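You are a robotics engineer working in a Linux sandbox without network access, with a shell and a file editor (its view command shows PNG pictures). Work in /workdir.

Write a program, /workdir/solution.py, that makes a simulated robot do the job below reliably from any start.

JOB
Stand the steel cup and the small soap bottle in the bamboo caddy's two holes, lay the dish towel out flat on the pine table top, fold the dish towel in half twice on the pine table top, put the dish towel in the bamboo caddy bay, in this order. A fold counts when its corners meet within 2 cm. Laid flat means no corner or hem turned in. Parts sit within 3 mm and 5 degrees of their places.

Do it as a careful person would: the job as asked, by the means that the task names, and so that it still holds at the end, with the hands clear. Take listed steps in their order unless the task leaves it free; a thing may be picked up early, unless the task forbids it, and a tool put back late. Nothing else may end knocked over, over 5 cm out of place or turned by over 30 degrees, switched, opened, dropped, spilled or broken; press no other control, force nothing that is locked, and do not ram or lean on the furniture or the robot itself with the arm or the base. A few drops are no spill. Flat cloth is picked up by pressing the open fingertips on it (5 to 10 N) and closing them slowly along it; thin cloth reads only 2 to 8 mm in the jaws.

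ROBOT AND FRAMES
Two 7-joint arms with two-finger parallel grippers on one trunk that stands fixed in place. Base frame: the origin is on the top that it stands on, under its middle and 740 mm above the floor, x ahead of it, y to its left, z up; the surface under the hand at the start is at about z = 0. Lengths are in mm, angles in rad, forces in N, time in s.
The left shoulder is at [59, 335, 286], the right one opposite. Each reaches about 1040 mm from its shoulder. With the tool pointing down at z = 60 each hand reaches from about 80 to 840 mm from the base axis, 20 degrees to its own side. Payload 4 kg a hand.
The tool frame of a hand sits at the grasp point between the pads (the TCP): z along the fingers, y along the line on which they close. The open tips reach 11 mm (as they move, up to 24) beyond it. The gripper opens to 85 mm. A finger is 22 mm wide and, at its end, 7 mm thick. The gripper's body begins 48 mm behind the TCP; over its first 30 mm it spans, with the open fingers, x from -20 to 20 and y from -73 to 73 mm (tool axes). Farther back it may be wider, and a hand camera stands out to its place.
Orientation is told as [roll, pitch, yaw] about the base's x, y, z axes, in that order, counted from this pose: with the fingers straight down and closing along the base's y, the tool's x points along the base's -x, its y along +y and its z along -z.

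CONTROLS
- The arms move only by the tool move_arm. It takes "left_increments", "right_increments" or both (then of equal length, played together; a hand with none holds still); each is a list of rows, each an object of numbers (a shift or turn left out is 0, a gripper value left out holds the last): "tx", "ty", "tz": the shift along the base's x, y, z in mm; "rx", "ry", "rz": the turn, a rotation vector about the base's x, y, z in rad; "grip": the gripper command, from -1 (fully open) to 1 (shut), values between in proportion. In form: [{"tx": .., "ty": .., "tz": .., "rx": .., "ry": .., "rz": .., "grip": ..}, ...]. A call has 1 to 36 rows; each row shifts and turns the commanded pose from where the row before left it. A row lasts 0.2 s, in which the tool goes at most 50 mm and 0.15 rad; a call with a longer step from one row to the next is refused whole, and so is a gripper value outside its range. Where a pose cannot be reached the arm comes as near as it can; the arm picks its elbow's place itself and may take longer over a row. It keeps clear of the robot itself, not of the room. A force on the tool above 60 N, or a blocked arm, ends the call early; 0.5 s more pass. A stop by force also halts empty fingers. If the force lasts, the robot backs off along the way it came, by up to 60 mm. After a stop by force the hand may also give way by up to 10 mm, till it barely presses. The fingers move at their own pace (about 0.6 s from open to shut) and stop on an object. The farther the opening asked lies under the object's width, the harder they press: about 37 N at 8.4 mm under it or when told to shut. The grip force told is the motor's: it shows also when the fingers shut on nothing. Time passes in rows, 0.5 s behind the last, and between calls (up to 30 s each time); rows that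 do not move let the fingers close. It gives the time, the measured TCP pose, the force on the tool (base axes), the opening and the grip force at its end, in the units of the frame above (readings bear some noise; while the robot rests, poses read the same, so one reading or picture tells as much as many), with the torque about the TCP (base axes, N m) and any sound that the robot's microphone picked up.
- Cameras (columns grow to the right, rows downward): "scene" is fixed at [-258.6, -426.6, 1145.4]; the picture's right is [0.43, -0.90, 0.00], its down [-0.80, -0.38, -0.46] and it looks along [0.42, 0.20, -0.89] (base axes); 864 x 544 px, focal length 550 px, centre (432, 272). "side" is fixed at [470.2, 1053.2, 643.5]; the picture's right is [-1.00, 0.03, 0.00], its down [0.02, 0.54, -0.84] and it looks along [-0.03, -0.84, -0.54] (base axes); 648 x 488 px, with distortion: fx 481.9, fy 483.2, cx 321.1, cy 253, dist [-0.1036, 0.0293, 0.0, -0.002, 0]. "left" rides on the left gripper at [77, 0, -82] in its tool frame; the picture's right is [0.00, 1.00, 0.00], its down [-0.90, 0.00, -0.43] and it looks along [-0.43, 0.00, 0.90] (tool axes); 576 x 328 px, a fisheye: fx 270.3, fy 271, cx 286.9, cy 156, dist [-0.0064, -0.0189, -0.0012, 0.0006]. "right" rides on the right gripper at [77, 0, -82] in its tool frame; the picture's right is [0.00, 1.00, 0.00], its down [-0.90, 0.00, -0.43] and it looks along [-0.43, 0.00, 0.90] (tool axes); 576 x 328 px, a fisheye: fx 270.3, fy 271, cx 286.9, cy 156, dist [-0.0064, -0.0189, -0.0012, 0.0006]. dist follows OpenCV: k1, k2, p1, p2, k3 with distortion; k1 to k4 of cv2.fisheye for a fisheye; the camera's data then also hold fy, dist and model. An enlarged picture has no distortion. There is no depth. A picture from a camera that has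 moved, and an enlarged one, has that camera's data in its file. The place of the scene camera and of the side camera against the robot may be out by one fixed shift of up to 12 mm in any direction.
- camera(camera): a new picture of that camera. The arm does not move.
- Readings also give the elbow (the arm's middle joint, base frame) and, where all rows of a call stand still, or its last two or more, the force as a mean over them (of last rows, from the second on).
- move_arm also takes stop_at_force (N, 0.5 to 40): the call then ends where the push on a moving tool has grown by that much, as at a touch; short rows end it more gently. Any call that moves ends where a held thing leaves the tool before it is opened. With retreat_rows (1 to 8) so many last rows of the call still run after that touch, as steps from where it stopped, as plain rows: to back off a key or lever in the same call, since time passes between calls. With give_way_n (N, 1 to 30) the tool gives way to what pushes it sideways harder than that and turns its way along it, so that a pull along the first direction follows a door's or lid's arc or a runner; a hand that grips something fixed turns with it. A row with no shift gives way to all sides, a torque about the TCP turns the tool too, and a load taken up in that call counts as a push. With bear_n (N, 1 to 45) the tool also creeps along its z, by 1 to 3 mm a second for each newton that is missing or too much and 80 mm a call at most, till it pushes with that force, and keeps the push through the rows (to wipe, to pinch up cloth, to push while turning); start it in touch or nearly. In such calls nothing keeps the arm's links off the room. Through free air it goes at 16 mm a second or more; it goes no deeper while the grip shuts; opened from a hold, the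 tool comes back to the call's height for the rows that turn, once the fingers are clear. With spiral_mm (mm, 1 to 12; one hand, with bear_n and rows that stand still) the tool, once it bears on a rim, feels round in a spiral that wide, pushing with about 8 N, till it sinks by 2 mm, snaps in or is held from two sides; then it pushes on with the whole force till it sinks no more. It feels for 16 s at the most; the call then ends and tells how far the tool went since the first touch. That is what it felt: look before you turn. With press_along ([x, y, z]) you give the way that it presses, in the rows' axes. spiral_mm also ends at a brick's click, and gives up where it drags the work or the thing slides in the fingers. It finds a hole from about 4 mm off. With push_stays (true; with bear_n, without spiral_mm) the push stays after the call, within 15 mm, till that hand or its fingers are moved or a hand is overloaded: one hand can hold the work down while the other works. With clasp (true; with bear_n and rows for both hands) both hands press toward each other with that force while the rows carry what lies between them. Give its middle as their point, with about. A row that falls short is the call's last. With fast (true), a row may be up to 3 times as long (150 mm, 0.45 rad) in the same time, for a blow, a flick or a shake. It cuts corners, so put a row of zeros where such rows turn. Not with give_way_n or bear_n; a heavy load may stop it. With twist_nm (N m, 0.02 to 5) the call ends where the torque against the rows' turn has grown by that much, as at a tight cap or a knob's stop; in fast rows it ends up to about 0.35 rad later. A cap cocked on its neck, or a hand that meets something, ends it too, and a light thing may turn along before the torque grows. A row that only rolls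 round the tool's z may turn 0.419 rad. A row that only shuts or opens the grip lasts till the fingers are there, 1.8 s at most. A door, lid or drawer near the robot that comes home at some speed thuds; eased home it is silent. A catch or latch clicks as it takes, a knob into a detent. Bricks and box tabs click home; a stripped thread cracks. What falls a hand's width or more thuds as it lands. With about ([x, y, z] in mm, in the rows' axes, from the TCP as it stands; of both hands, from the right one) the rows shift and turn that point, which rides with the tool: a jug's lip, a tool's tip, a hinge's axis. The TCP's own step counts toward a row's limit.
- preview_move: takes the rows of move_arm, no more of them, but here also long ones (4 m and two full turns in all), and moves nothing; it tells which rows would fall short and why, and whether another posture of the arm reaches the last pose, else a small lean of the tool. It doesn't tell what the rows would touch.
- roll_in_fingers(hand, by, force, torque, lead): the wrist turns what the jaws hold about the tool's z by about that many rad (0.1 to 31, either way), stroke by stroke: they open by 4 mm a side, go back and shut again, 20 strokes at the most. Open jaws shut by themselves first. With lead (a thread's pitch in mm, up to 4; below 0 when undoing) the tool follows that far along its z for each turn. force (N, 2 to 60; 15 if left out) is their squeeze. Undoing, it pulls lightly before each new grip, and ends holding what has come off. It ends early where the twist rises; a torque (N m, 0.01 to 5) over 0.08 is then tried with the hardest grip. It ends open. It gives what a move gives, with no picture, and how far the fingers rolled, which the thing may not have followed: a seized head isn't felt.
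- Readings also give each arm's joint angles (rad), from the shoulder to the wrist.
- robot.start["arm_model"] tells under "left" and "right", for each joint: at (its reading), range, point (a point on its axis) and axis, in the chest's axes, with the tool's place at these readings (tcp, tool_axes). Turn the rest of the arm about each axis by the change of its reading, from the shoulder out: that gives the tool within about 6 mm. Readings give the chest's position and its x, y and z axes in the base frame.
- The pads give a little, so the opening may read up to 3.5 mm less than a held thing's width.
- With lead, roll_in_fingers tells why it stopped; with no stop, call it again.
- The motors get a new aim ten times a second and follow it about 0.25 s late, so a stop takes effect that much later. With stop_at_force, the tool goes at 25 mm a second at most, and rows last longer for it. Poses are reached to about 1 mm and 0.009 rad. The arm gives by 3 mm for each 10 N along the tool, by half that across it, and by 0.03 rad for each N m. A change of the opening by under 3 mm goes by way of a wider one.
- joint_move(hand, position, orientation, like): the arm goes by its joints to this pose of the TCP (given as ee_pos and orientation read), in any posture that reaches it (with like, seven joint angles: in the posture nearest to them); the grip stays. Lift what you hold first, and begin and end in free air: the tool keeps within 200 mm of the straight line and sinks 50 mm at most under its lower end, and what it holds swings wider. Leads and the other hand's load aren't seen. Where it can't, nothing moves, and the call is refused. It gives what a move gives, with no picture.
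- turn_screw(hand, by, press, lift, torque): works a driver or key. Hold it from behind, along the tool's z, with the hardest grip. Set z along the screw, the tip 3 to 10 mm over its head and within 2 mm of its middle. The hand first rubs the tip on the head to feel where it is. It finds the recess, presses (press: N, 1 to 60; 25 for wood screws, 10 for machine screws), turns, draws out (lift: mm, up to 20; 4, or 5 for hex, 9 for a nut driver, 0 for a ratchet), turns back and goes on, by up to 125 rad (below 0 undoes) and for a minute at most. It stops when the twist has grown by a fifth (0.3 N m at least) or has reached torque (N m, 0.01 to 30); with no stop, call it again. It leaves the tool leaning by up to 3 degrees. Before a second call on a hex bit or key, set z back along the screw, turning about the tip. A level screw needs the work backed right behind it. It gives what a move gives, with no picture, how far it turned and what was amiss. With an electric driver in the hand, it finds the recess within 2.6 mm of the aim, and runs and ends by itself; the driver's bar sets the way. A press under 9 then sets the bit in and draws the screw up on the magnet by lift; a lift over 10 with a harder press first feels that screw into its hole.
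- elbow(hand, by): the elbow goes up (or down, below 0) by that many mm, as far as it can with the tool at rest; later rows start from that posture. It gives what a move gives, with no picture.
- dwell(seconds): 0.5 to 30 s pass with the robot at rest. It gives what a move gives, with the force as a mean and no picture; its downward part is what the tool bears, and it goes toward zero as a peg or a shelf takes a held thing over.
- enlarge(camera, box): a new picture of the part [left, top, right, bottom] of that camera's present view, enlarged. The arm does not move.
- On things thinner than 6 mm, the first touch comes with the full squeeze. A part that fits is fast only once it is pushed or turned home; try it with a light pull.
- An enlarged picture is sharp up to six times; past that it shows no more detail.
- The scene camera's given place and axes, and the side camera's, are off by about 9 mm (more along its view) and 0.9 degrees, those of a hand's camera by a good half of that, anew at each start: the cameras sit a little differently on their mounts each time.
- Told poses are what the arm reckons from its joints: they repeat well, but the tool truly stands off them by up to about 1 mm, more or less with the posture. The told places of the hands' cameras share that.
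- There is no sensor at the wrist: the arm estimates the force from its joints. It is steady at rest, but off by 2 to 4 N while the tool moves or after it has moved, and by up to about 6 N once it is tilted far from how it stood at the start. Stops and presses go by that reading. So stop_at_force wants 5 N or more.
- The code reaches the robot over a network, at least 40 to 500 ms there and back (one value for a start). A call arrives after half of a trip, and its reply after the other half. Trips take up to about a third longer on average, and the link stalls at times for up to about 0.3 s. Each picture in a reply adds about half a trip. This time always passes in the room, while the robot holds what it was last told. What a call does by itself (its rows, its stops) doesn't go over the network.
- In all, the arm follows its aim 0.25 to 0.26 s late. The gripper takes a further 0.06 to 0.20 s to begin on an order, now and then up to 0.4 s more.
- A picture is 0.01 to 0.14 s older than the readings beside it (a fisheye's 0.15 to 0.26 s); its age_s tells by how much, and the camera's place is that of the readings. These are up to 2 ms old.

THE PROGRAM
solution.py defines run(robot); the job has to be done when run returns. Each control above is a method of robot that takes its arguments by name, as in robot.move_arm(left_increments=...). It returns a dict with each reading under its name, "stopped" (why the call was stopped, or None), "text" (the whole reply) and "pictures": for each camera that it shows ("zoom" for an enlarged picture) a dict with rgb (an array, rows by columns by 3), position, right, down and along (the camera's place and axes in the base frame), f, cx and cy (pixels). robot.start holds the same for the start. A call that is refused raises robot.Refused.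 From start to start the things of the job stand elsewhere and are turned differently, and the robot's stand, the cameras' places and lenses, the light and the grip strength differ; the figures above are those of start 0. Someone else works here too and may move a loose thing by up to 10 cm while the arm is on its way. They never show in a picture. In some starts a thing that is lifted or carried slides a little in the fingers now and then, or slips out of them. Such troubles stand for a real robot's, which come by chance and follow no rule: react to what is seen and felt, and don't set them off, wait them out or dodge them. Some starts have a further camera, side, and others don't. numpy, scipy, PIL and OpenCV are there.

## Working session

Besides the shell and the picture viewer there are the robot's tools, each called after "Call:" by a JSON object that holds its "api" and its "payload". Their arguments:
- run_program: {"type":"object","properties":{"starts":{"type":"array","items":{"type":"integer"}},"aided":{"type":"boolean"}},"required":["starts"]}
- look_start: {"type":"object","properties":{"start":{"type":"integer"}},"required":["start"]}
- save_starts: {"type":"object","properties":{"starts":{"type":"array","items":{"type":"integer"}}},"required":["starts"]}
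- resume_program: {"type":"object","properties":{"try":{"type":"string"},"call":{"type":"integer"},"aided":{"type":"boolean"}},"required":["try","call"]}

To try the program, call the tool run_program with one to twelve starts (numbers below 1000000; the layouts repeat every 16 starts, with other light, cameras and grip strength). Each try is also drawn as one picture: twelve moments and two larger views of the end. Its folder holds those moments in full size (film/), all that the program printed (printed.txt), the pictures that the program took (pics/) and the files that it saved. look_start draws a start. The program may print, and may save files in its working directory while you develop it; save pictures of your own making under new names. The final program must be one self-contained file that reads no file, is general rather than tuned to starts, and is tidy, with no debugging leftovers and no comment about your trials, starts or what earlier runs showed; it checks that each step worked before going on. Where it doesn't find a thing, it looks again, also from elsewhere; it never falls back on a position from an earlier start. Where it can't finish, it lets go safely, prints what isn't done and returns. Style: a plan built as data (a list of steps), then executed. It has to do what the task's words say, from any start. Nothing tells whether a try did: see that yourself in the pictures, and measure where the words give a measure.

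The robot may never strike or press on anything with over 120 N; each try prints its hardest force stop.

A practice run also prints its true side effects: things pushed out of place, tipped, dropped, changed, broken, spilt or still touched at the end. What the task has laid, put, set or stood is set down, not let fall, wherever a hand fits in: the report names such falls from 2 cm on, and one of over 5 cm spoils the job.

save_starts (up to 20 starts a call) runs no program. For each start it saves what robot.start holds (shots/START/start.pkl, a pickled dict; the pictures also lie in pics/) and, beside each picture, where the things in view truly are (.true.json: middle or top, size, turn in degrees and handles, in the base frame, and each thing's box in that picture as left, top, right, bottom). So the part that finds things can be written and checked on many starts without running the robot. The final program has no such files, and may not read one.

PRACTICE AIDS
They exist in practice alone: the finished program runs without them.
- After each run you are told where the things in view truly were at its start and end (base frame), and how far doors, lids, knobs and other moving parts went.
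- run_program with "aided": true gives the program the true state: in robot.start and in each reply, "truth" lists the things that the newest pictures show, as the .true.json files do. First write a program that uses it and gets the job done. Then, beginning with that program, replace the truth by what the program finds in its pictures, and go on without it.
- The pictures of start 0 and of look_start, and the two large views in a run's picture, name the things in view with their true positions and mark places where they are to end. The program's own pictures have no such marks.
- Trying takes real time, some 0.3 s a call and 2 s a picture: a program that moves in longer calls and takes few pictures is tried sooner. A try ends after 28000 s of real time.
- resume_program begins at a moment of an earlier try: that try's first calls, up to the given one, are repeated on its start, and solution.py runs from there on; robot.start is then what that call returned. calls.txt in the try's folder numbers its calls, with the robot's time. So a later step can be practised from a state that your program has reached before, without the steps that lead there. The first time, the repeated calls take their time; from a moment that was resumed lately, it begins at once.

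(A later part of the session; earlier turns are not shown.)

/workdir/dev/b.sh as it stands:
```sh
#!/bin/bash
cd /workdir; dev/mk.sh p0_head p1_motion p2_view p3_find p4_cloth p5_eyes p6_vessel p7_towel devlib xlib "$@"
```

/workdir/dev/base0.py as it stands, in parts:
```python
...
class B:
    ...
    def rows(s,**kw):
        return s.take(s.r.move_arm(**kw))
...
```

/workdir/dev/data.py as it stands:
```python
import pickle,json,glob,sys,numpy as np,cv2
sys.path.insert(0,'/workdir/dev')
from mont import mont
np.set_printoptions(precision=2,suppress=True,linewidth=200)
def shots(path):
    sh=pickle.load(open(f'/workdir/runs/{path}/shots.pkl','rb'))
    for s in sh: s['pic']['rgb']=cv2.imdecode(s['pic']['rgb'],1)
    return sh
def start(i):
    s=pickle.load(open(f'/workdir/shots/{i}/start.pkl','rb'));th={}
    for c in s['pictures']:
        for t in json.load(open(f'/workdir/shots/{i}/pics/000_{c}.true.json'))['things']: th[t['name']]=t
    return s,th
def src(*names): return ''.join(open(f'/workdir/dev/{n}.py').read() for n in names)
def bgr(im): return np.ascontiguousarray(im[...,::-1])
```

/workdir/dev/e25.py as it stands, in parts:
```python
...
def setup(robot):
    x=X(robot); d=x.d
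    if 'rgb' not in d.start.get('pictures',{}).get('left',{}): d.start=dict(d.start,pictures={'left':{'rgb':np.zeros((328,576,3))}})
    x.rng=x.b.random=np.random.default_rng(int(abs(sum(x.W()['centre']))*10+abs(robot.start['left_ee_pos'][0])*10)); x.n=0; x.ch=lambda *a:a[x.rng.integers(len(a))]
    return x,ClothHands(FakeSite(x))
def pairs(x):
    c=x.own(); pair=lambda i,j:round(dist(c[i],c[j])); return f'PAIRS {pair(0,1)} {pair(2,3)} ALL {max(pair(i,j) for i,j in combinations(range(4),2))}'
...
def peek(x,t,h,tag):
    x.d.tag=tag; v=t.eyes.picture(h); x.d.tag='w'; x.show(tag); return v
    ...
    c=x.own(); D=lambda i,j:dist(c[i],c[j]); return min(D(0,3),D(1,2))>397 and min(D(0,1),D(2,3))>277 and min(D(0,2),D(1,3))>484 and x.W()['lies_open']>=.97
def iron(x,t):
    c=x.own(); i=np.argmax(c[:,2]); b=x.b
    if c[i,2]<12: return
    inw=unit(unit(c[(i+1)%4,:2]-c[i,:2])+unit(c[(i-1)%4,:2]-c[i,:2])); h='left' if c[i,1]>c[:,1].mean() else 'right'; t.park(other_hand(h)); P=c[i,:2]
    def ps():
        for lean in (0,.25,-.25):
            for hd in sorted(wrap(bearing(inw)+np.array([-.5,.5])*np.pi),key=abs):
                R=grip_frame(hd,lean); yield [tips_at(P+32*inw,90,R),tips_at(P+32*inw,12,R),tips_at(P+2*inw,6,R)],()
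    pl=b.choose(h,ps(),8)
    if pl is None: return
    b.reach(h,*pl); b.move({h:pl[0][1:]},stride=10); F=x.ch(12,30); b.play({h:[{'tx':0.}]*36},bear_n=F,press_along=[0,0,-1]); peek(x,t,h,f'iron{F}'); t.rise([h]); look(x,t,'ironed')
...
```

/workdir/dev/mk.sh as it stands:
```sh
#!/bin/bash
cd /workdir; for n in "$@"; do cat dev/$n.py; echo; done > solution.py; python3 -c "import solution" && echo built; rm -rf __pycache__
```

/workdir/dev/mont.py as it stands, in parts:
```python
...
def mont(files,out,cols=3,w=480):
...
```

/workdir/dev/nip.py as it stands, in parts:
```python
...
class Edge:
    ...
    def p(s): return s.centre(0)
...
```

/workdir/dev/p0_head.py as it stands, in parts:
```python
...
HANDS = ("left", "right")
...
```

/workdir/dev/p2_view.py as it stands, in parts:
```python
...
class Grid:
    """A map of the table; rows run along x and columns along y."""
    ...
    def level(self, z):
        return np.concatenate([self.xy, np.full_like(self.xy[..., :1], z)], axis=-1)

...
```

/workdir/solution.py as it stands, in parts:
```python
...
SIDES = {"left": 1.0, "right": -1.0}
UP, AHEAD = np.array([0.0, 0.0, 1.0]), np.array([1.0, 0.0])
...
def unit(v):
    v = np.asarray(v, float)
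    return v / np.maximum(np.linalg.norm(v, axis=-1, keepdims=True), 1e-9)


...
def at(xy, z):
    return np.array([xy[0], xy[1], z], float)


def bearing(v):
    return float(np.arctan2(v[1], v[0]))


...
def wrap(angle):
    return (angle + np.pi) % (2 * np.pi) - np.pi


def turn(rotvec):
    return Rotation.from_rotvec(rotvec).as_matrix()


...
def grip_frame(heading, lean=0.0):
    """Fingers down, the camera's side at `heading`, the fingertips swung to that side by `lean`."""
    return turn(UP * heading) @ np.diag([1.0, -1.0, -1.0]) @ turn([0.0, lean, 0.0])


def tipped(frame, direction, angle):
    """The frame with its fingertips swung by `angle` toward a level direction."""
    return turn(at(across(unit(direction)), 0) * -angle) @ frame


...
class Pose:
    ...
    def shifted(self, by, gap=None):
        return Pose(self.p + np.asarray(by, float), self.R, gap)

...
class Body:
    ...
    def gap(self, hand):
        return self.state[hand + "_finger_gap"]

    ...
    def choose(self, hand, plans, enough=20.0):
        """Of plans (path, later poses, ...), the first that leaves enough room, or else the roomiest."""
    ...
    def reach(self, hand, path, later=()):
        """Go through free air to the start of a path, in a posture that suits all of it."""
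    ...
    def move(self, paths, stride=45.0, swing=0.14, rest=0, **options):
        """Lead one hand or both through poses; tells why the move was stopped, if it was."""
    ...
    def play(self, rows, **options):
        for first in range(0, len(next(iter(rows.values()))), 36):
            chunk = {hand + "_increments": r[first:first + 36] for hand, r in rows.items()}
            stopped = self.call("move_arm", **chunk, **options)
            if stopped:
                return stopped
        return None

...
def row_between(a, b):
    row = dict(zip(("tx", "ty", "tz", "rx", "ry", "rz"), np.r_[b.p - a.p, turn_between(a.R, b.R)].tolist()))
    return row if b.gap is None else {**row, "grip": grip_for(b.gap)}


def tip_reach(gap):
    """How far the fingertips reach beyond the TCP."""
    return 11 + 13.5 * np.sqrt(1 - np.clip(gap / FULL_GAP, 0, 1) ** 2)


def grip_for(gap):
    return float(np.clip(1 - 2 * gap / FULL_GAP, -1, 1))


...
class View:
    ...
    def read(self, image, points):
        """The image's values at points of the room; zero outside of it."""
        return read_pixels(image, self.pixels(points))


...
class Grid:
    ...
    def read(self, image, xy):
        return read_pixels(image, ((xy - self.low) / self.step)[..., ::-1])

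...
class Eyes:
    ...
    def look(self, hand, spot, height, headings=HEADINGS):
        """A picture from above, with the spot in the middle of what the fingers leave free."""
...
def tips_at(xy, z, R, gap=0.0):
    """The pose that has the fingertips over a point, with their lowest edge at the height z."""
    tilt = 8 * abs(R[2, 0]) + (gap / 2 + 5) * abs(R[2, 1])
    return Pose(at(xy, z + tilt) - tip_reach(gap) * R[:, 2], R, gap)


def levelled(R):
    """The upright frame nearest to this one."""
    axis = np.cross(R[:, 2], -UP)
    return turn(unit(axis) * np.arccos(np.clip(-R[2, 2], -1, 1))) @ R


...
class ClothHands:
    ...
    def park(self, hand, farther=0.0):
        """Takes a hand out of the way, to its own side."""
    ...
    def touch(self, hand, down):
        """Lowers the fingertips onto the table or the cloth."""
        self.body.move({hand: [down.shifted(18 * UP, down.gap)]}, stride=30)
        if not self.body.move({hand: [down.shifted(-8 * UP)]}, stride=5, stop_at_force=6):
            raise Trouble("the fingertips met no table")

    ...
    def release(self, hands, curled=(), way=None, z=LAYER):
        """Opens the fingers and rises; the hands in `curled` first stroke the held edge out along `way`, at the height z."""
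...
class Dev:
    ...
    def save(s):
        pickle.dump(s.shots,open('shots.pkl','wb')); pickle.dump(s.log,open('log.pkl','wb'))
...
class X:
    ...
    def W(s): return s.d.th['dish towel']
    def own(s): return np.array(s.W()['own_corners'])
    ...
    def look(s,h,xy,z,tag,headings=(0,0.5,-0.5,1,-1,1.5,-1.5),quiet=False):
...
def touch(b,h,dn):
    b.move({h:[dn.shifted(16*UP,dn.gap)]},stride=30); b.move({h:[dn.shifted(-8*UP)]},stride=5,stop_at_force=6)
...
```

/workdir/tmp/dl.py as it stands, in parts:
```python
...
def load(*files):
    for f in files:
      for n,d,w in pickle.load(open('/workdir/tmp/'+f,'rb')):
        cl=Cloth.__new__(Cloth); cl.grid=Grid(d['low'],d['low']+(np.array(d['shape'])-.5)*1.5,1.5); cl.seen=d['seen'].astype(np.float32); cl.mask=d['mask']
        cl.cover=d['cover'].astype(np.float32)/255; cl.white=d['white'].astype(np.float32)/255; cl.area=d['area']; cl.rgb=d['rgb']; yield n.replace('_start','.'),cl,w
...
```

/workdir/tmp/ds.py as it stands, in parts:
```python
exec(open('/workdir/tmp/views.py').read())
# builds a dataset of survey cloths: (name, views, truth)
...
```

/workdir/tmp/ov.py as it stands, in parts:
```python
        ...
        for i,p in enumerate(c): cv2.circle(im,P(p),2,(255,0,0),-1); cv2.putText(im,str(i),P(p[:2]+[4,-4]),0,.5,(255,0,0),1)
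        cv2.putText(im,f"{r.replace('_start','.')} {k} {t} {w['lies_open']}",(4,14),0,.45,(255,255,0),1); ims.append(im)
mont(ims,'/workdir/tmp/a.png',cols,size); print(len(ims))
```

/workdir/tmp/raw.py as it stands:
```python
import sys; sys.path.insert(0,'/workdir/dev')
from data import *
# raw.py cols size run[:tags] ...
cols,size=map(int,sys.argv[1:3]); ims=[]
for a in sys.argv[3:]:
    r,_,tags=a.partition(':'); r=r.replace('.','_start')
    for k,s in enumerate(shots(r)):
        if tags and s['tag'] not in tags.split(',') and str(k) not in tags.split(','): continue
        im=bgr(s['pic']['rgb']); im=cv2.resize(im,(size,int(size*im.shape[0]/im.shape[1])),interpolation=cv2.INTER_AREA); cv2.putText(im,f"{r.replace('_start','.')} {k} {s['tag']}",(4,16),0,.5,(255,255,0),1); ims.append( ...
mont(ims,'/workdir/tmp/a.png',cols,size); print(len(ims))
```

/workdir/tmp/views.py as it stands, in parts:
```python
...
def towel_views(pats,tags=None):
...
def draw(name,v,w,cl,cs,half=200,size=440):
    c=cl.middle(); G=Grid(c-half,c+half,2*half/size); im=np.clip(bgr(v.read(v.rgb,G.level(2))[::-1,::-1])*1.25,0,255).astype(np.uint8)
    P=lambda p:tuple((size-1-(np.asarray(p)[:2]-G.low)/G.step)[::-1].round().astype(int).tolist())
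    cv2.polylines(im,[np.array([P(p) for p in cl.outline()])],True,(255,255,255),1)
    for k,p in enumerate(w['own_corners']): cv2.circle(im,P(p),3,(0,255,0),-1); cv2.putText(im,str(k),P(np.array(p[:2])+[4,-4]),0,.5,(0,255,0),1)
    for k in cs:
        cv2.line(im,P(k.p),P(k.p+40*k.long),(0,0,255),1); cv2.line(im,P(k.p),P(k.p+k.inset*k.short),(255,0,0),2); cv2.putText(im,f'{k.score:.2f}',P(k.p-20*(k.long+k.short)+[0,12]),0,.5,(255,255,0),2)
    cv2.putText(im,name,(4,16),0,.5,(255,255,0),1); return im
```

```bash
cd /workdir; python - <<'E'
s=open('dev/e25.py').read()
head=s[:s.index('def iron')]
open('dev/elib.py','w').write(head)
E
cat > dev/nip2.py <<'E'
def nip(x,t,P,inward,tag,gap=85,out=6,step=3.7,keep=0.,follow=1.,F=7,n=18,h='right',mid=True,tilt=0.,lift=50,base=0.,back=True,end=0.):
    """outer finger's face starts `out` outside P; keep=1 holds the step while closing, 0 holds the tilt"""
    b=x.b; P=np.array(P,float); inward=unit(inward)
    def pose(g,hd,lean):
        a=tilt+(1-keep)*step/(gap+7)+keep*step/(max(g,14)+7)
        return tips_at(P+(gap/2-out+follow*(gap-g)/2)*inward,base,tipped(grip_frame(hd,lean),inward,a),g)
    def ps():
        for lean in (0,.25,-.25):
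            for hd in sorted(wrap(bearing(inward)+np.array([-.5,.5])*np.pi),key=abs):
                d=pose(gap,hd,lean); yield [d.shifted(80*UP,gap),d],[pose(0,hd,lean).shifted(90*UP)],hd,lean
    pl=b.choose(h,ps(),8); b.reach(h,*pl[:2]); hd,lean=pl[2:]
    t.touch(h,pl[0][1]); b.play({h:[{'tx':0.}]*4},bear_n=F,press_along=[0,0,-1]); z0=b.pose(h).p[2]-pl[0][1].p[2]
    poses=[pose(g,hd,lean) for g in np.linspace(gap,end,n+1)]; rows=[{**row_between(a,c),'tz':0.} for a,c in zip(poses,poses[1:])]
    if mid:
        k=n//3; b.play({h:rows[:k]},bear_n=F,press_along=[0,0,-1]); peek(x,t,h,tag+'m'); rows=rows[k:]
    b.play({h:rows},bear_n=F,press_along=[0,0,-1]); z1=b.pose(h).p[2]-poses[-1].p[2]
    b.play({h:[{'tz':6.,'grip':1}]*2+[{'tx':0.}]}); g=b.gap(h); b.move({h:[b.pose(h).shifted((lift-12)*UP)]},stride=12,rest=1); peek(x,t,h,tag+'u')
    print(tag,'z',round(z0,1),round(z1,1),'gap',g,x.own().round().astype(int).tolist(),flush=True)
    if back:
        b.move({h:[b.pose(h).shifted((8-lift)*UP)]},stride=12); t.release([h]); peek(x,t,h,tag+'r'); print('   back',x.own().round().astype(int).tolist(),pairs(x),flush=True)
E
cat > dev/e26.py <<'E'
def run(robot):
    x,t=setup(robot)
    try:
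        t.park('left',100)
        nip(x,t,[500,-180],[0,1],'a',gap=85,step=3.7,keep=0,F=8)
    finally: x.d.save()
E
dev/b.sh elib nip2 e26; python -c "exec(open('solution.py').read())"
```

```text
built
```

Call:
{"api": "resume_program", "payload": {"try": "029_start131", "call": 95, "aided": true}}

```text
start 131: the program ran to its end; ended at 239 s after 15 calls; force stops 0; side effects: none; picture: runs/030_start131/film.png
truly, at the start (base frame, mm): steel brush cup middle [450.0, -506.0, 43.0], turned 35.0 degrees; small soap bottle middle [264.0, -549.0, 59.0], turned -79.0 degrees; dish towel middle [429.0, 356.0, 21.0], its own corners [[301.0, 362.0, 6.0], [411.0, 359.0, 1.0], [559.0, 358.0, 4.0], [456.0, 241.0, 1.0]], 23% lying open; pine table top top [348.0, -25.0, 0.0], turned -90.0 degrees; bamboo caddy bay top [444.0, -345.0, 6.0], turned -90.0 degrees; bamboo caddy middle [408.0, -345.0, 20.0], turned -90.0 degrees
truly, at the end (base frame, mm): steel brush cup middle [450.0, -506.0, 43.0], turned 35.0 degrees; small soap bottle middle [264.0, -549.0, 59.0], turned -79.0 degrees; dish towel middle [491.0, -69.0, 7.0], its own corners [[568.0, -132.0, 15.0], [570.0, -127.0, 11.0], [555.0, -160.0, 14.0], [554.0, -154.0, 1.0]], 24% lying open; pine table top top [348.0, -25.0, 0.0], turned -90.0 degrees; bamboo caddy bay top [444.0, -345.0, 6.0], turned -90.0 degrees; bamboo caddy middle [408.0, -345.0, 20.0], turned -90.0 degrees
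a z -0.2 2.7 gap 5.9 [[537, -114, 115], [557, -134, 69], [548, -116, 67], [551, -114, 57]]
   back [[568, -132, 15], [571, -127, 11], [555, -160, 14], [554, -154, 1]] PAIRS 7 14 ALL 37
```

```bash
cd /workdir/tmp; python raw.py 3 500 030.131
```

```text
3
```

View /workdir/tmp/a.png

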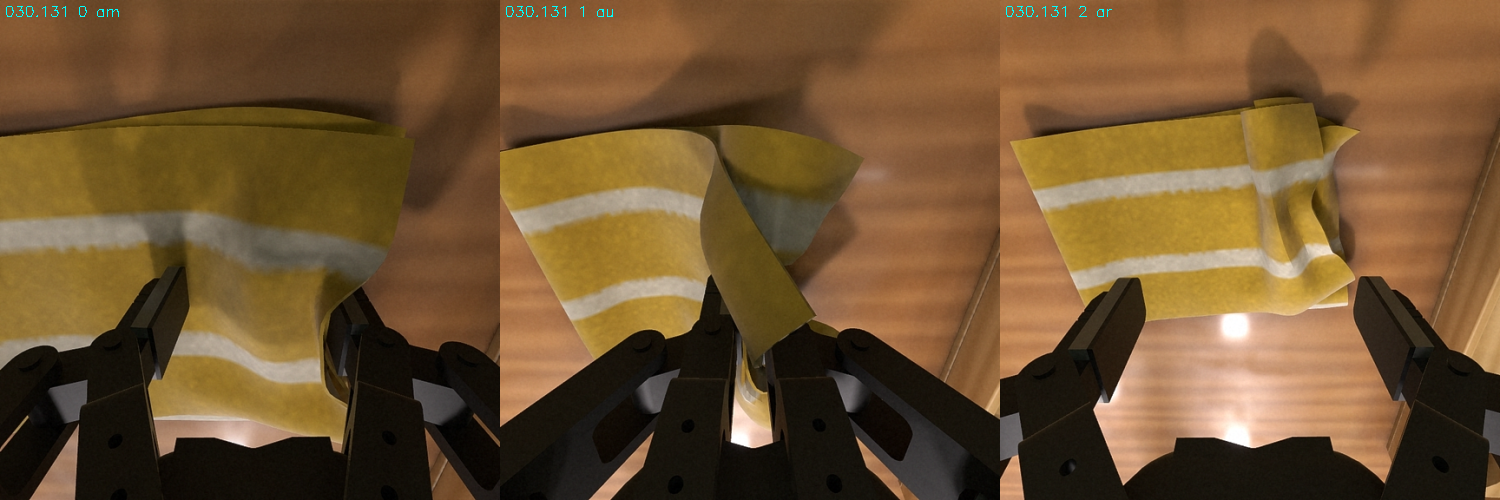

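```bash
cd /workdir; cat >> dev/nip2.py <<'E'
def anchor(x,t,h,P,heading,F=4):
    b=x.b; P=np.array(P,float)
    def ps():
        for tl in (.3,0.):
            for hd in sorted(wrap(heading+np.array([0,np.pi])),key=abs):
                R=tipped(grip_frame(hd),[0,-SIDES[h]],tl); yield [tips_at(P,90,R),tips_at(P,3,R)],()
    pl=b.choose(h,ps(),8); b.reach(h,*pl); b.move({h:[pl[0][1].shifted(25*UP,0)]},stride=30); b.move({h:[pl[0][1].shifted(-3*UP)]},stride=8)
def lower_tip(R,gap):
    s=-np.sign(R[2,1]); return R@[0,s*gap/2,tip_reach(gap)]
def scoop(x,t,h,P,inward,tag,alpha=.6,gap=40,deep=30,F=4,free=None,rise=0.):
    b=x.b; P=np.array(P,float); inward=unit(inward)
    def pose(R,d,z,g): return Pose(at(P+d*inward,z+7*np.cos(alpha))-lower_tip(R,g),R,g)
    def ps():
        for hd in sorted(wrap(bearing(inward)+np.array([-.5,.5])*np.pi),key=abs):
            R=tipped(grip_frame(hd),inward,np.pi/2-alpha); yield [pose(R,-25,70,gap),pose(R,-15,0,gap),pose(R,deep,0,gap)],[pose(R,deep,100,0)],R
    pl=b.choose(h,ps(),5); b.reach(h,*pl[:2]); R=pl[2]; b.move({h:[pose(R,-15,16,gap)]},stride=30); b.move({h:[pose(R,-15,-8,gap)]},stride=5,stop_at_force=5.5)
    z0=b.pose(h).p[2]-pose(R,0,0,gap).p[2]; peek(x,t,h,tag+'0')
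    n=int((deep+15)/3); b.play({h:[{'tx':0.,'tz':.8}]+[{'tx':3*inward[0],'ty':3*inward[1],'tz':rise*(k>7)} for k in range(n)]+[{'tx':0.}]}); peek(x,t,h,tag+'1')
    zz=rise*(n-8); b.move({h:[pose(R,deep,3+zz,g) for g in np.linspace(gap,0,7)[1:]]},rest=3); peek(x,t,h,tag+'2'); g=b.gap(h)
    if free: free()
    b.move({h:[b.pose(h).shifted(50*UP)]},stride=12,rest=1); peek(x,t,h,tag+'3')
    print(tag,'z',round(z0,1),'gap',g,x.own().round().astype(int).tolist(),pairs(x),flush=True); return R
def C(x,tag): print(tag,x.own().round().astype(int).tolist(),pairs(x),flush=True)
E
cat > dev/e26.py <<'E'
def run(robot):
    x,t=setup(robot); b=x.b
    try:
        t.park('left',100); anchor(x,t,'right',[490,-60],0.)
        def free(): b.move({'right':[b.pose('right').shifted(60*UP)]},stride=15); t.park('right')
        R=scoop(x,t,'left',[487,33],[0,-1],'a',free=free); h='left'
        F=levelled(R); way=np.array([0,1.]); H=185
        b.move({h:[tips_at([487,-40],130,tipped(F,-way,.5)),tips_at([487,-110],H+50,F)]},stride=20,rest=3); peek(x,t,h,'hang'); C(x,'hang')
        tail=np.array([487,-110.])
        b.move({h:[tips_at(tail+5*way,H+6,F),tips_at(tail+.55*H*way,.62*H,tipped(F,-way,.2)),tips_at(tail+(H+25)*way,14,tipped(F,-way,.5))]},stride=14,rest=1); peek(x,t,h,'land'); C(x,'land')
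        b.play({h:[{'grip':grip_for(g)} for g in (8,16)]}); b.move({h:[b.pose(h).shifted(-30*b.pose(h).R[:,2]+at(15*way,0)),b.pose(h).shifted(at(50*way,70),85)]},stride=10); t.spot=tail+120*way; look(x,t,'stow',330); C(x,'end')
    finally: x.d.save()
E
dev/b.sh elib nip2 e26; python -c "exec(open('solution.py').read())"
```

```text
built
```

Call:
{"api": "resume_program", "payload": {"try": "029_start131", "call": 95, "aided": true}}

```text
start 131: the program ran to its end; ended at 264 s after 28 calls; force stops 0; side effects: none; picture: runs/031_start131/film.png
truly, at the start (base frame, mm): steel brush cup middle [450.0, -506.0, 43.0], turned 35.0 degrees; small soap bottle middle [264.0, -549.0, 59.0], turned -79.0 degrees; dish towel middle [429.0, 356.0, 21.0], its own corners [[301.0, 362.0, 6.0], [411.0, 359.0, 1.0], [559.0, 358.0, 4.0], [456.0, 241.0, 1.0]], 23% lying open; pine table top top [348.0, -25.0, 0.0], turned -90.0 degrees; bamboo caddy bay top [444.0, -345.0, 6.0], turned -90.0 degrees; bamboo caddy middle [408.0, -345.0, 20.0], turned -90.0 degrees
truly, at the end (base frame, mm): steel brush cup middle [450.0, -506.0, 43.0], turned 35.0 degrees; small soap bottle middle [264.0, -549.0, 59.0], turned -79.0 degrees; dish towel middle [487.0, 49.0, 7.0], its own corners [[585.0, -33.0, 1.0], [559.0, -53.0, 11.0], [537.0, -38.0, 1.0], [515.0, 6.0, 1.0]], 29% lying open; pine table top top [348.0, -25.0, 0.0], turned -90.0 degrees; bamboo caddy bay top [444.0, -345.0, 6.0], turned -90.0 degrees; bamboo caddy middle [408.0, -345.0, 20.0], turned -90.0 degrees
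a z 0.1 gap 8.8 [[572, -154, 9], [575, -158, 8], [550, -167, 11], [560, -161, 1]] PAIRS 5 15 ALL 27
hang [[528, -164, 51], [520, -130, 35], [514, -105, 27], [522, -103, 34]] PAIRS 38 11 ALL 65
land [[570, -74, 1], [534, -87, 2], [534, -38, 1], [516, -4, 1]] PAIRS 38 38 ALL 88
end [[585, -33, 1], [559, -53, 11], [537, -38, 1], [515, 6, 1]] PAIRS 34 49 ALL 80
```

```bash
cd /workdir/tmp; python raw.py 4 400 031.131
```

```text
7
```

View /workdir/tmp/a.png

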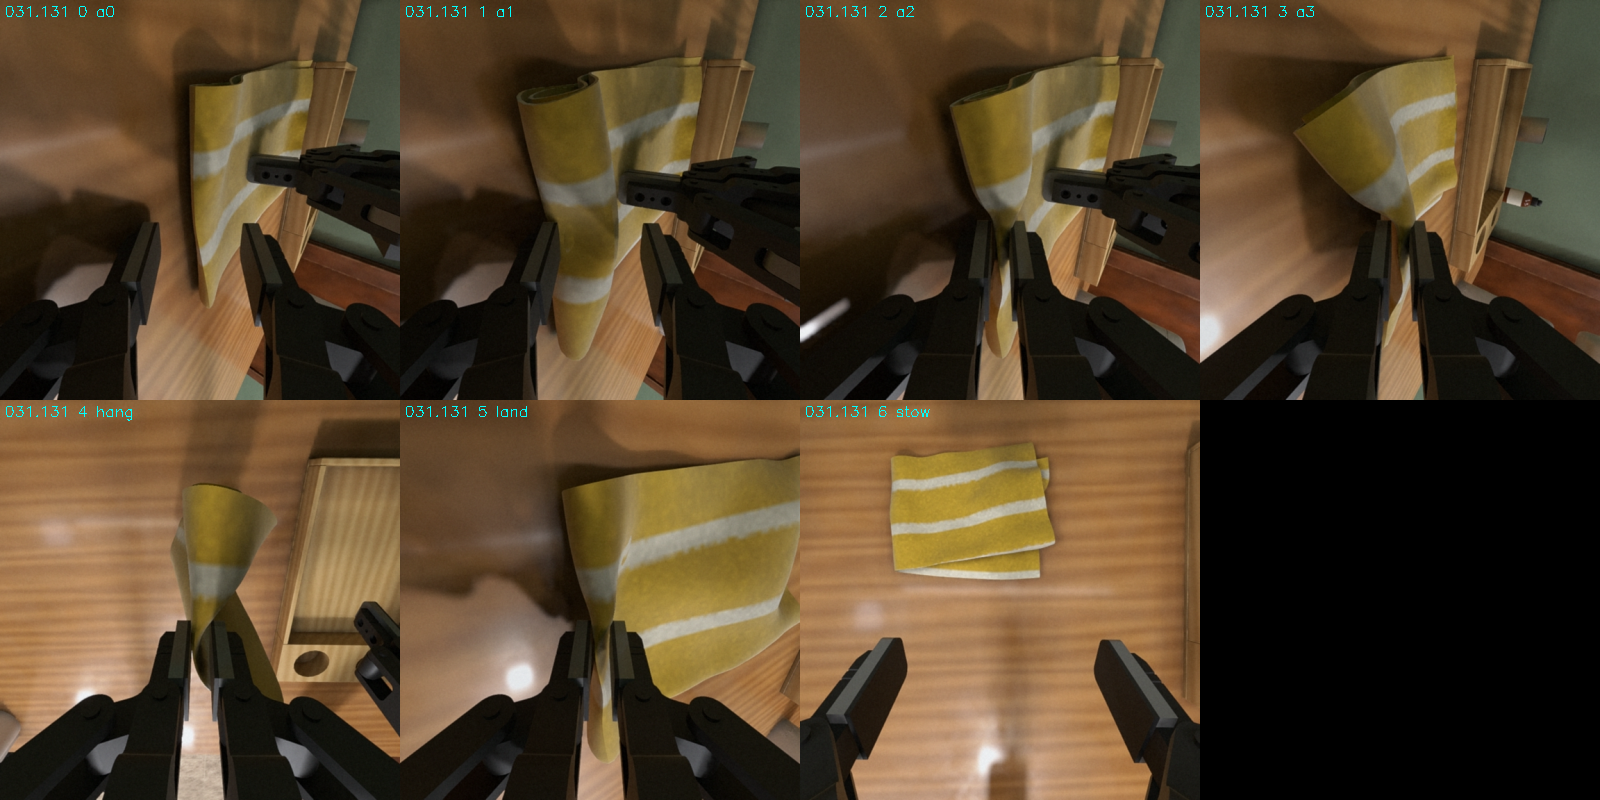

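```bash
cd /workdir; cat >> dev/nip2.py <<'E'
def push(x,t,h,P,way,far,tag,gap=85,z=1.5,stride=8):
    b=x.b; P=np.array(P,float); way=unit(way)
    def ps():
        for lean in (0,.25,-.25):
            for hd in sorted(wrap(bearing(way)+np.array([0,np.pi])),key=abs):
                R=grip_frame(hd,lean); yield [tips_at(P-25*way,80,R,gap),tips_at(P-25*way,z,R,gap),tips_at(P+(far-11)*way,z,R,gap)],()
    pl=b.choose(h,ps(),8); b.reach(h,*pl); b.move({h:pl[0][1:2]},stride=15); b.move({h:pl[0][2:]},stride=stride,rest=1); peek(x,t,h,tag); C(x,tag)
    b.move({h:[b.pose(h).shifted(at(-15*way,5)),b.pose(h).shifted(at(-20*way,80))]},stride=20)
E
cat > dev/e26.py <<'E'
def run(robot):
    x,t=setup(robot); b=x.b
    try:
        t.park('left',100); h='right'
        push(x,t,h,[487,33],[0,-1],50,'push'); t.park(h); y=x.W()['centre'][1]; x0=x.W()['centre'][0]-78
        anchor(x,t,'left',[x0+95,y],0.)
        def free(): b.move({'left':[b.pose('left').shifted(60*UP)]},stride=15); t.park('left',60)
        R=scoop(x,t,h,[x0,y],[1,0],'a',free=free,deep=24,alpha=.62)
        F=levelled(R); rot=lambda a,tl:turn(UP*a)@tipped(F,AHEAD,tl); bay=np.array([444,-345.])
        b.move({h:[tips_at([x0+5,y+10],40,rot(0,.9)),tips_at([x0+20,y-20],45,rot(.8,.9)),tips_at([444,-190],70,rot(np.pi/2,.9))]},stride=10,swing=.08,rest=1); peek(x,t,h,'swung'); C(x,'swung')
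        b.move({h:[tips_at([444,-250],75,rot(np.pi/2,.9)),tips_at([444,-310],55,rot(np.pi/2,.8))]},stride=10,rest=1); peek(x,t,h,'rim'); C(x,'rim'); b.target='caddy'
        b.move({h:[tips_at([444,-370],35,rot(np.pi/2,.7)),tips_at([444,-400],18,rot(np.pi/2,.55))]},stride=8,rest=2); peek(x,t,h,'land'); C(x,'land')
        b.play({h:[{'grip':grip_for(g)} for g in (8,16)]}); b.move({h:[b.pose(h).shifted(-30*b.pose(h).R[:,2]),b.pose(h).shifted([0,-20,80]),b.pose(h).shifted([0,-20,110],85)]},stride=10); t.spot=bay; look(x,t,'stow',330); C(x,'end')
    finally: x.d.save()
E
dev/b.sh elib nip2 e26; python -c "exec(open('solution.py').read())"
```

```text
built
```

Call:
{"api": "resume_program", "payload": {"try": "029_start131", "call": 95, "aided": true}}

```text
start 131: the program crashed; ended at 237 s after 10 calls; force stops 0; side effects: dish towel is still touched; picture: runs/032_start131/film.png
truly, at the start (base frame, mm): steel brush cup middle [450.0, -506.0, 43.0], turned 35.0 degrees; small soap bottle middle [264.0, -549.0, 59.0], turned -79.0 degrees; dish towel middle [429.0, 356.0, 21.0], its own corners [[301.0, 362.0, 6.0], [411.0, 359.0, 1.0], [559.0, 358.0, 4.0], [456.0, 241.0, 1.0]], 23% lying open; pine table top top [348.0, -25.0, 0.0], turned -90.0 degrees; bamboo caddy bay top [444.0, -345.0, 6.0], turned -90.0 degrees; bamboo caddy middle [408.0, -345.0, 20.0], turned -90.0 degrees
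truly, at the end (base frame, mm): steel brush cup middle [450.0, -506.0, 43.0], turned 35.0 degrees; small soap bottle middle [264.0, -549.0, 59.0], turned -79.0 degrees; dish towel middle [491.0, -105.0, 4.0], its own corners [[567.0, -198.0, 13.0], [575.0, -195.0, 12.0], [550.0, -205.0, 10.0], [561.0, -198.0, 1.0]], 27% lying open; pine table top top [348.0, -25.0, 0.0], turned -90.0 degrees; bamboo caddy bay top [444.0, -345.0, 6.0], turned -90.0 degrees; bamboo caddy middle [408.0, -345.0, 20.0], turned -90.0 degrees
push [[567, -197, 13], [575, -195, 12], [550, -205, 11], [561, -198, 1]] PAIRS 8 16 ALL 27
Traceback (most recent call last):
  File "solution.py", line 1916, in run
    R=scoop(x,t,h,[x0,y],[1,0],'a',free=free,deep=24,alpha=.62)
  File "solution.py", line 1892, in scoop
    pl=b.choose(h,ps(),5); b.reach(h,*pl[:2]); R=pl[2]; b.move({h:[pose(R,-15,16,gap)]},stride=30); b.move({h:[pose(R,-15,-8,gap)]},stride=5,stop_at_force=5.5)
                                      ~~^^^^
TypeError: 'NoneType' object is not subscriptable
```

```bash
cd /workdir/tmp; python raw.py 5 320 032.131
```

```text
1
```

View /workdir/tmp/a.png

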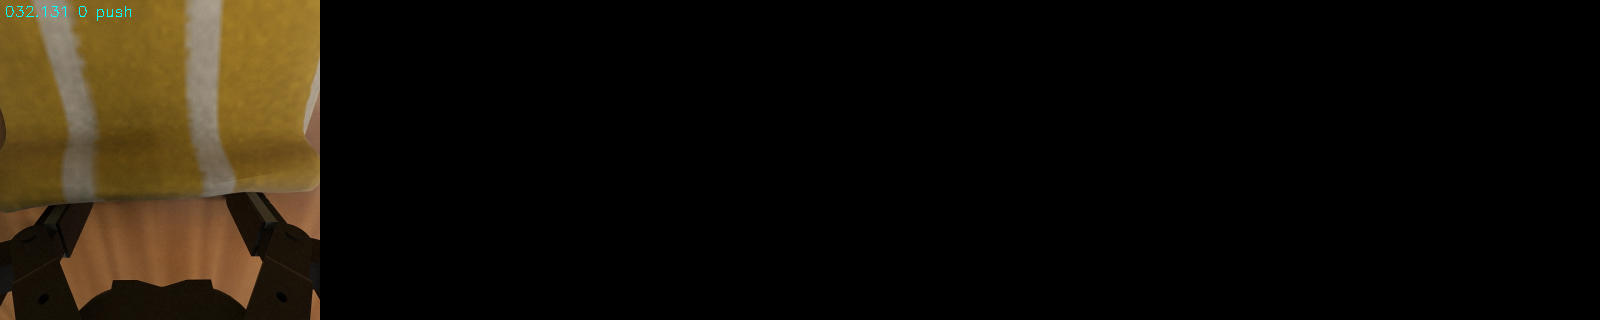

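```bash
cd /workdir; python - <<'E'
import cv2,numpy as np,glob
ims=[]
for i in (0,4,7,9):
    f=glob.glob(f'shots/{i}/pics/*scene.png')[0]; ims.append(cv2.imread(f))
f=glob.glob('start0/pics/000_side.png')[0]
cv2.imwrite('tmp/a.png',np.vstack([np.hstack(ims[:2]),np.hstack(ims[2:])]))
import json
for i in (0,4,7,9):
    t=json.load(open(glob.glob(f'shots/{i}/pics/*scene.true.json')[0])); t=t if isinstance(t,list) else t.get('things',t)
    print([ (a['name'],a.get('top'),a.get('size')) for a in t if 'table' in a['name'] or 'caddy' in a['name']])
E
```

```text
[('pine table top', [348.0, -25.0, 0.0], [1180.0, 790.0]), ('bamboo caddy bay', [444.0, -345.0, 6.0], [190.0, 246.0]), ('bamboo caddy', None, [206.0, 336.0, 40.0])]
[('pine table top', [298.0, 75.0, 0.0], [1180.0, 790.0]), ('bamboo caddy bay', [394.0, -245.0, 6.0], [190.0, 246.0]), ('bamboo caddy', None, [206.0, 336.0, 40.0])]
[('pine table top', [248.0, -25.0, 0.0], [1180.0, 790.0]), ('bamboo caddy bay', [344.0, -345.0, 6.0], [190.0, 246.0]), ('bamboo caddy', None, [206.0, 336.0, 40.0])]
[('pine table top', [298.0, -175.0, 0.0], [1180.0, 790.0]), ('bamboo caddy bay', [394.0, -495.0, 6.0], [190.0, 246.0]), ('bamboo caddy', None, [206.0, 336.0, 40.0])]
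```

View /workdir/tmp/a.png

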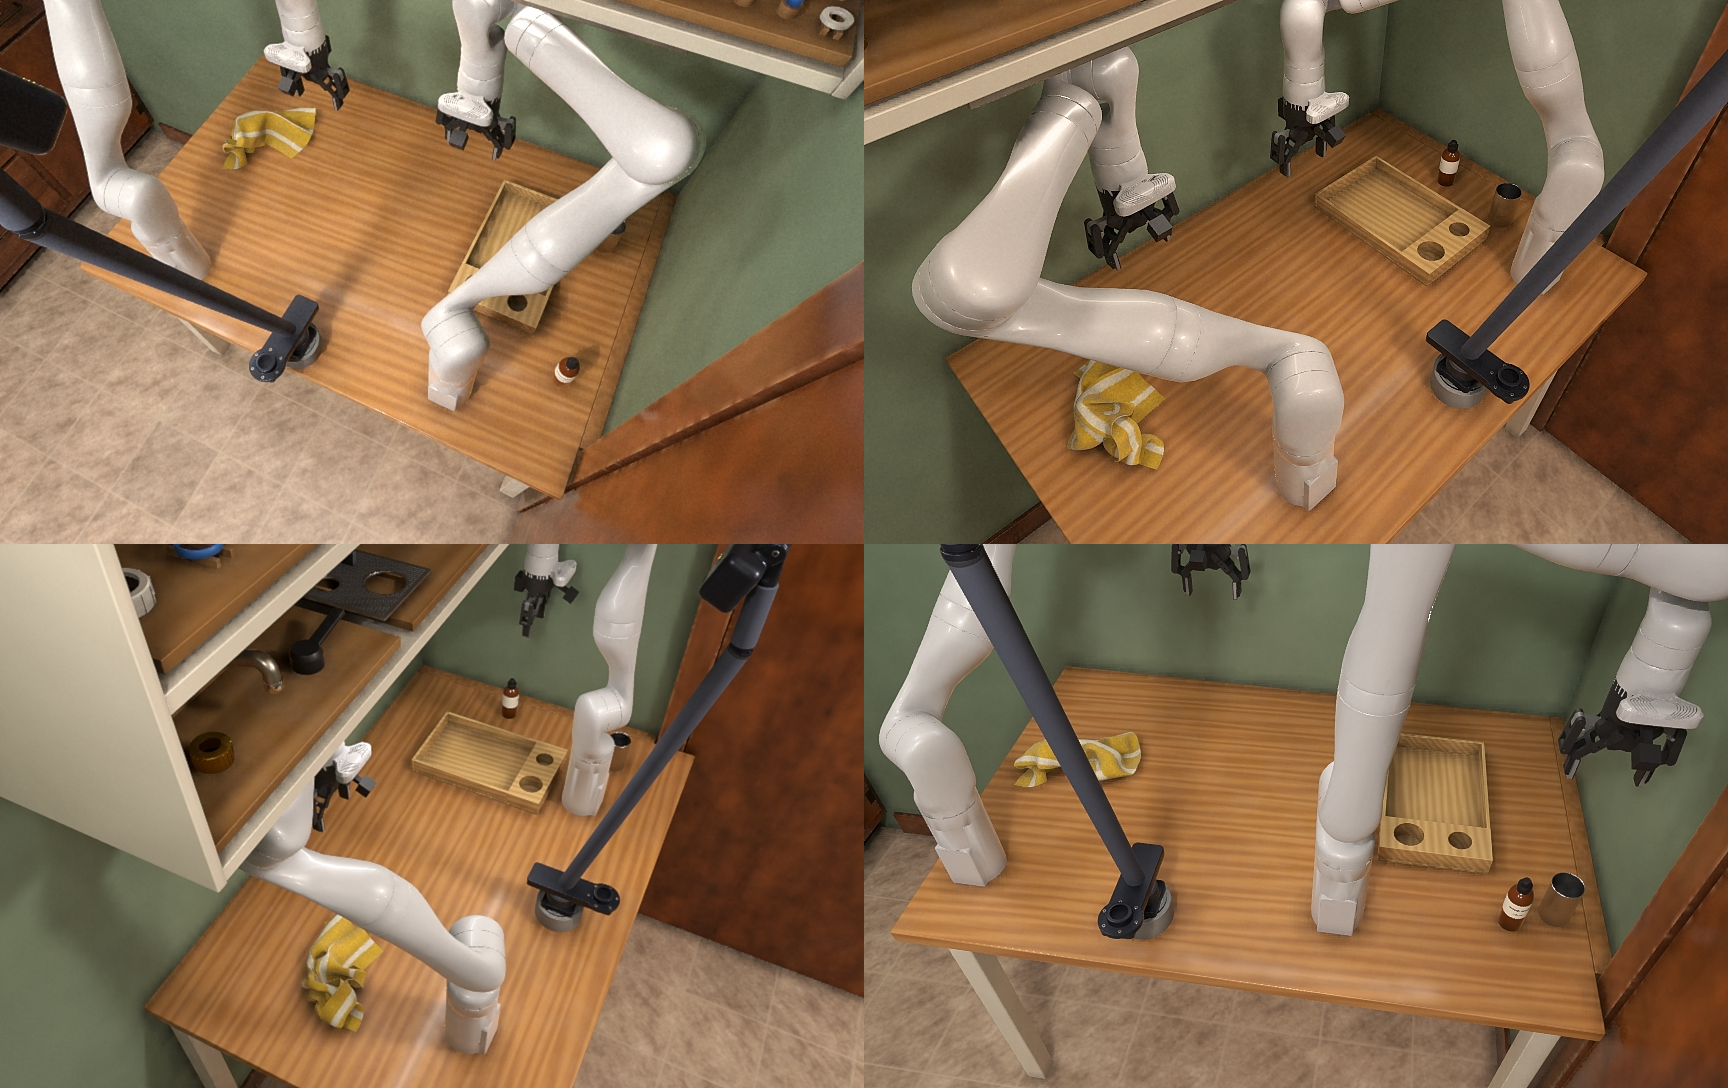

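```bash
cd /workdir; cat > dev/e26.py <<'E'
def run(robot):
    x,t=setup(robot); b=x.b
    try:
        t.park('left',100)
        nip(x,t,[520,-182],[0,1],'a',gap=50,out=6,step=3.0,keep=0,F=10,n=12)
        y=x.own()[:,1].min()
        nip(x,t,[520,y-1],[0,1],'b',gap=44,out=6,step=3.0,keep=0,F=10,n=12,follow=0)
    finally: x.d.save()
E
dev/b.sh elib nip2 e26
```

```text
built
```

Call:
{"api": "resume_program", "payload": {"try": "029_start131", "call": 95, "aided": true}}

```text
start 131: the program ran to its end; ended at 269 s after 29 calls; force stops 0; side effects: none; picture: runs/033_start131/film.png
truly, at the start (base frame, mm): steel brush cup middle [450.0, -506.0, 43.0], turned 35.0 degrees; small soap bottle middle [264.0, -549.0, 59.0], turned -79.0 degrees; dish towel middle [429.0, 356.0, 21.0], its own corners [[301.0, 362.0, 6.0], [411.0, 359.0, 1.0], [559.0, 358.0, 4.0], [456.0, 241.0, 1.0]], 23% lying open; pine table top top [348.0, -25.0, 0.0], turned -90.0 degrees; bamboo caddy bay top [444.0, -345.0, 6.0], turned -90.0 degrees; bamboo caddy middle [408.0, -345.0, 20.0], turned -90.0 degrees
truly, at the end (base frame, mm): steel brush cup middle [450.0, -506.0, 43.0], turned 35.0 degrees; small soap bottle middle [264.0, -549.0, 59.0], turned -79.0 degrees; dish towel middle [493.0, -105.0, 6.0], its own corners [[581.0, -168.0, 6.0], [576.0, -190.0, 22.0], [543.0, -205.0, 6.0], [571.0, -186.0, 4.0]], 26% lying open; pine table top top [348.0, -25.0, 0.0], turned -90.0 degrees; bamboo caddy bay top [444.0, -345.0, 6.0], turned -90.0 degrees; bamboo caddy middle [408.0, -345.0, 20.0], turned -90.0 degrees
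a z -1.1 2.3 gap 13.3 [[565, -145, 75], [567, -153, 68], [537, -157, 43], [566, -169, 10]]
   back [[574, -159, 13], [581, -165, 17], [557, -169, 14], [565, -164, 6]] PAIRS 10 12 ALL 25
b z -0.5 2.9 gap 3.8 [[581, -159, 63], [568, -157, 70], [538, -184, 61], [569, -187, 9]]
   back [[581, -168, 6], [576, -190, 22], [543, -205, 6], [571, -186, 4]] PAIRS 28 34 ALL 53
```

```bash
cd /workdir/tmp; python raw.py 3 400 033.131
```

```text
6
```

View /workdir/tmp/a.png

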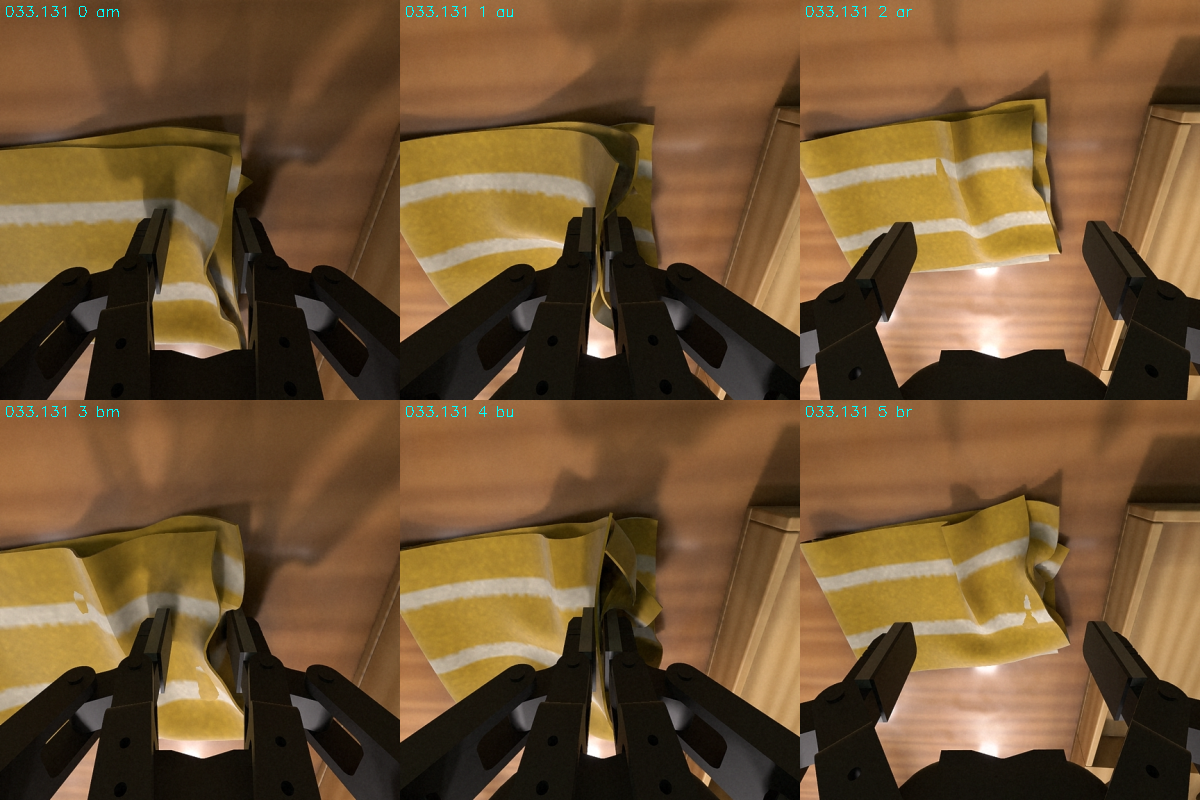

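```bash
cd /workdir/tmp; for s in 131 132 143; do grep -A7 "== fold1" ../runs/029_start$s/notes.txt | grep -E "take|mid2|land2|gap"; done; cat > rect.py <<'E'
exec(open('/workdir/tmp/views.py').read())
# rect.py cols size half z cx cy run:tags
cols,size,half,z,cx,cy=map(int,sys.argv[1:7]); ims=[]
for a in sys.argv[7:]:
    r,_,tags=a.partition(':'); r=r.replace('.','_start'); sh=shots(r); vs={int(n.split()[1]):(v,w) for n,v,w in towel_views([r])}
    for k,s in enumerate(sh):
        t=s['tag']
        if not (t in tags.split(',') or str(k) in tags.split(',')) or k not in vs: continue
        v,w=vs[k]; c=np.array(w['own_corners']); G=Grid(np.array([cx,cy])-half,np.array([cx,cy])+half,2*half/size)
        im=np.clip(bgr(v.read(v.rgb,G.level(z))[::-1,::-1])*1.3,0,255).astype(np.uint8)[:size,:size].copy()
        P=lambda p:tuple((size-1-(np.asarray(p)[:2]-G.low)/G.step)[::-1].round().astype(int).tolist())
        for i,p in enumerate(c): cv2.circle(im,P(p),2,(255,0,0),-1); cv2.putText(im,str(i),P(p[:2]+[4,-4]),0,.5,(255,0,0),1)
        for xx in range((cx-half)//50*50+50,cx+half,50): cv2.line(im,P([xx,cy+half]),P([xx,cy+half-12]),(0,0,255),1); cv2.putText(im,str(xx),P([xx,cy+half-12]),0,.4,(0,0,255),1)
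        for h in HANDS: cv2.circle(im,P(s['state'][h+'_ee_pos']),3,(0,255,0),1)
        cv2.putText(im,f"{r.replace('_start','.')} {k} {t}",(64,14),0,.45,(255,255,0),1); ims.append(im)
mont(ims,'/workdir/tmp/a.png',cols,size); print(len(ims))
E
cat views.py; python rect.py 4 400 150 6 490 -70 029.131:fold1,mid2,land2,fold2 029.143:fold1,mid2,land2,fold2
```

```text
take left [476. 232.] 0.0 0 [0. 0.]
gap [7.3]
mid2 207 544 -62 62|551 -61 72|545 -181 18|557 -174 13 o 0.28 top 94 s 12 132 15 123
land2 209 555 -111 14|560 -110 29|547 -181 16|560 -175 6 o 0.27 top 49 s 16 73 17 65
take left [433. 326.] -0.1 0 [0. 0.]
gap [3.6]
mid2 429 322 16 74|330 4 65|308 -77 1|311 -72 6 o 0.27 top 88 s 17 106 8 112
land2 431 320 -26 36|334 -42 12|307 -77 1|309 -72 7 o 0.26 top 40 s 32 46 8 55
take left [465. 232.] 0.0 0 [ 1. -4.]
gap [3.6]
mid2 325 559 -77 70|550 -70 57|553 -171 1|550 -160 19 o 0.26 top 90 s 17 116 21 98
land2 327 555 -106 32|546 -94 21|553 -171 1|552 -162 16 o 0.26 top 41 s 19 80 18 58
import sys,time,os; sys.path.insert(0,'/workdir/dev')
from data import *
exec(src('p0_head','p1_motion','p2_view','p3_find'))
def towel_views(pats,tags=None):
    out=[]
    cache=pickle.load(open('/workdir/tmp/mo.pkl','rb')) if os.path.exists('/workdir/tmp/mo.pkl') else {}
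    for pat in pats:
      for r in sorted(glob.glob('/workdir/runs/'+pat)):
        r=r.split('/')[-1]
        if not os.path.exists(f'/workdir/runs/{r}/shots.pkl'): continue
        for k,s in enumerate(shots(r)):
            if s['cam'] in('scene','side') or s['kind']!='enlarge' or (tags and s['tag'] not in tags): continue
            w=[t for t in s['truth'] or [] if t['name']=='dish towel']
            if not w: continue
            gap=s['state'][s['cam']+'_finger_gap']; key=(r.split('start')[1],s['cam'])
            if cache.get(key) is None and gap>80: cache[key]=mount_offset(View(s['pic'],gap=gap))
            out.append((f'{r} {k}',View(s['pic'],cache.get(key),gap),w[0]))
    pickle.dump(cache,open('/workdir/tmp/mo.pkl','wb'))
    return out
exec(src('p4_cloth'))
def room_of(name):
    _,th=start(int(name.split('start')[1].split()[0])%16); T=th['pine table top']['top']; return Room(T[0]+390,T[1]-610)
def draw(name,v,w,cl,cs,half=200,size=440):
    c=cl.middle(); G=Grid(c-half,c+half,2*half/size); im=np.clip(bgr(v.read(v.rgb,G.level(2))[::-1,::-1])*1.25,0,255).astype(np.uint8)
    P=lambda p:tuple((size-1-(np.asarray(p)[:2]-G.low)/G.step)[::-1].round().astype(int).tolist())
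    cv2.polylines(im,[np.array([P(p) for p in cl.outline()])],True,(255,255,255),1)
    for k,p in enumerate(w['own_corners']): cv2.circle(im,P(p),3,(0,255,0),-1); cv2.putText(im,str(k),P(np.array(p[:2])+[4,-4]),0,.5,(0,255,0),1)
    for k in cs:
        cv2.line(im,P(k.p),P(k.p+40*k.long),(0,0,255),1); cv2.line(im,P(k.p),P(k.p+k.inset*k.short),(255,0,0),2); cv2.putText(im,f'{k.score:.2f}',P(k.p-20*(k.long+k.short)+[0,12]),0,.5,(255,255,0),2)
    cv2.putText(im,name,(4,16),0,.5,(255,255,0),1); return im
8
```

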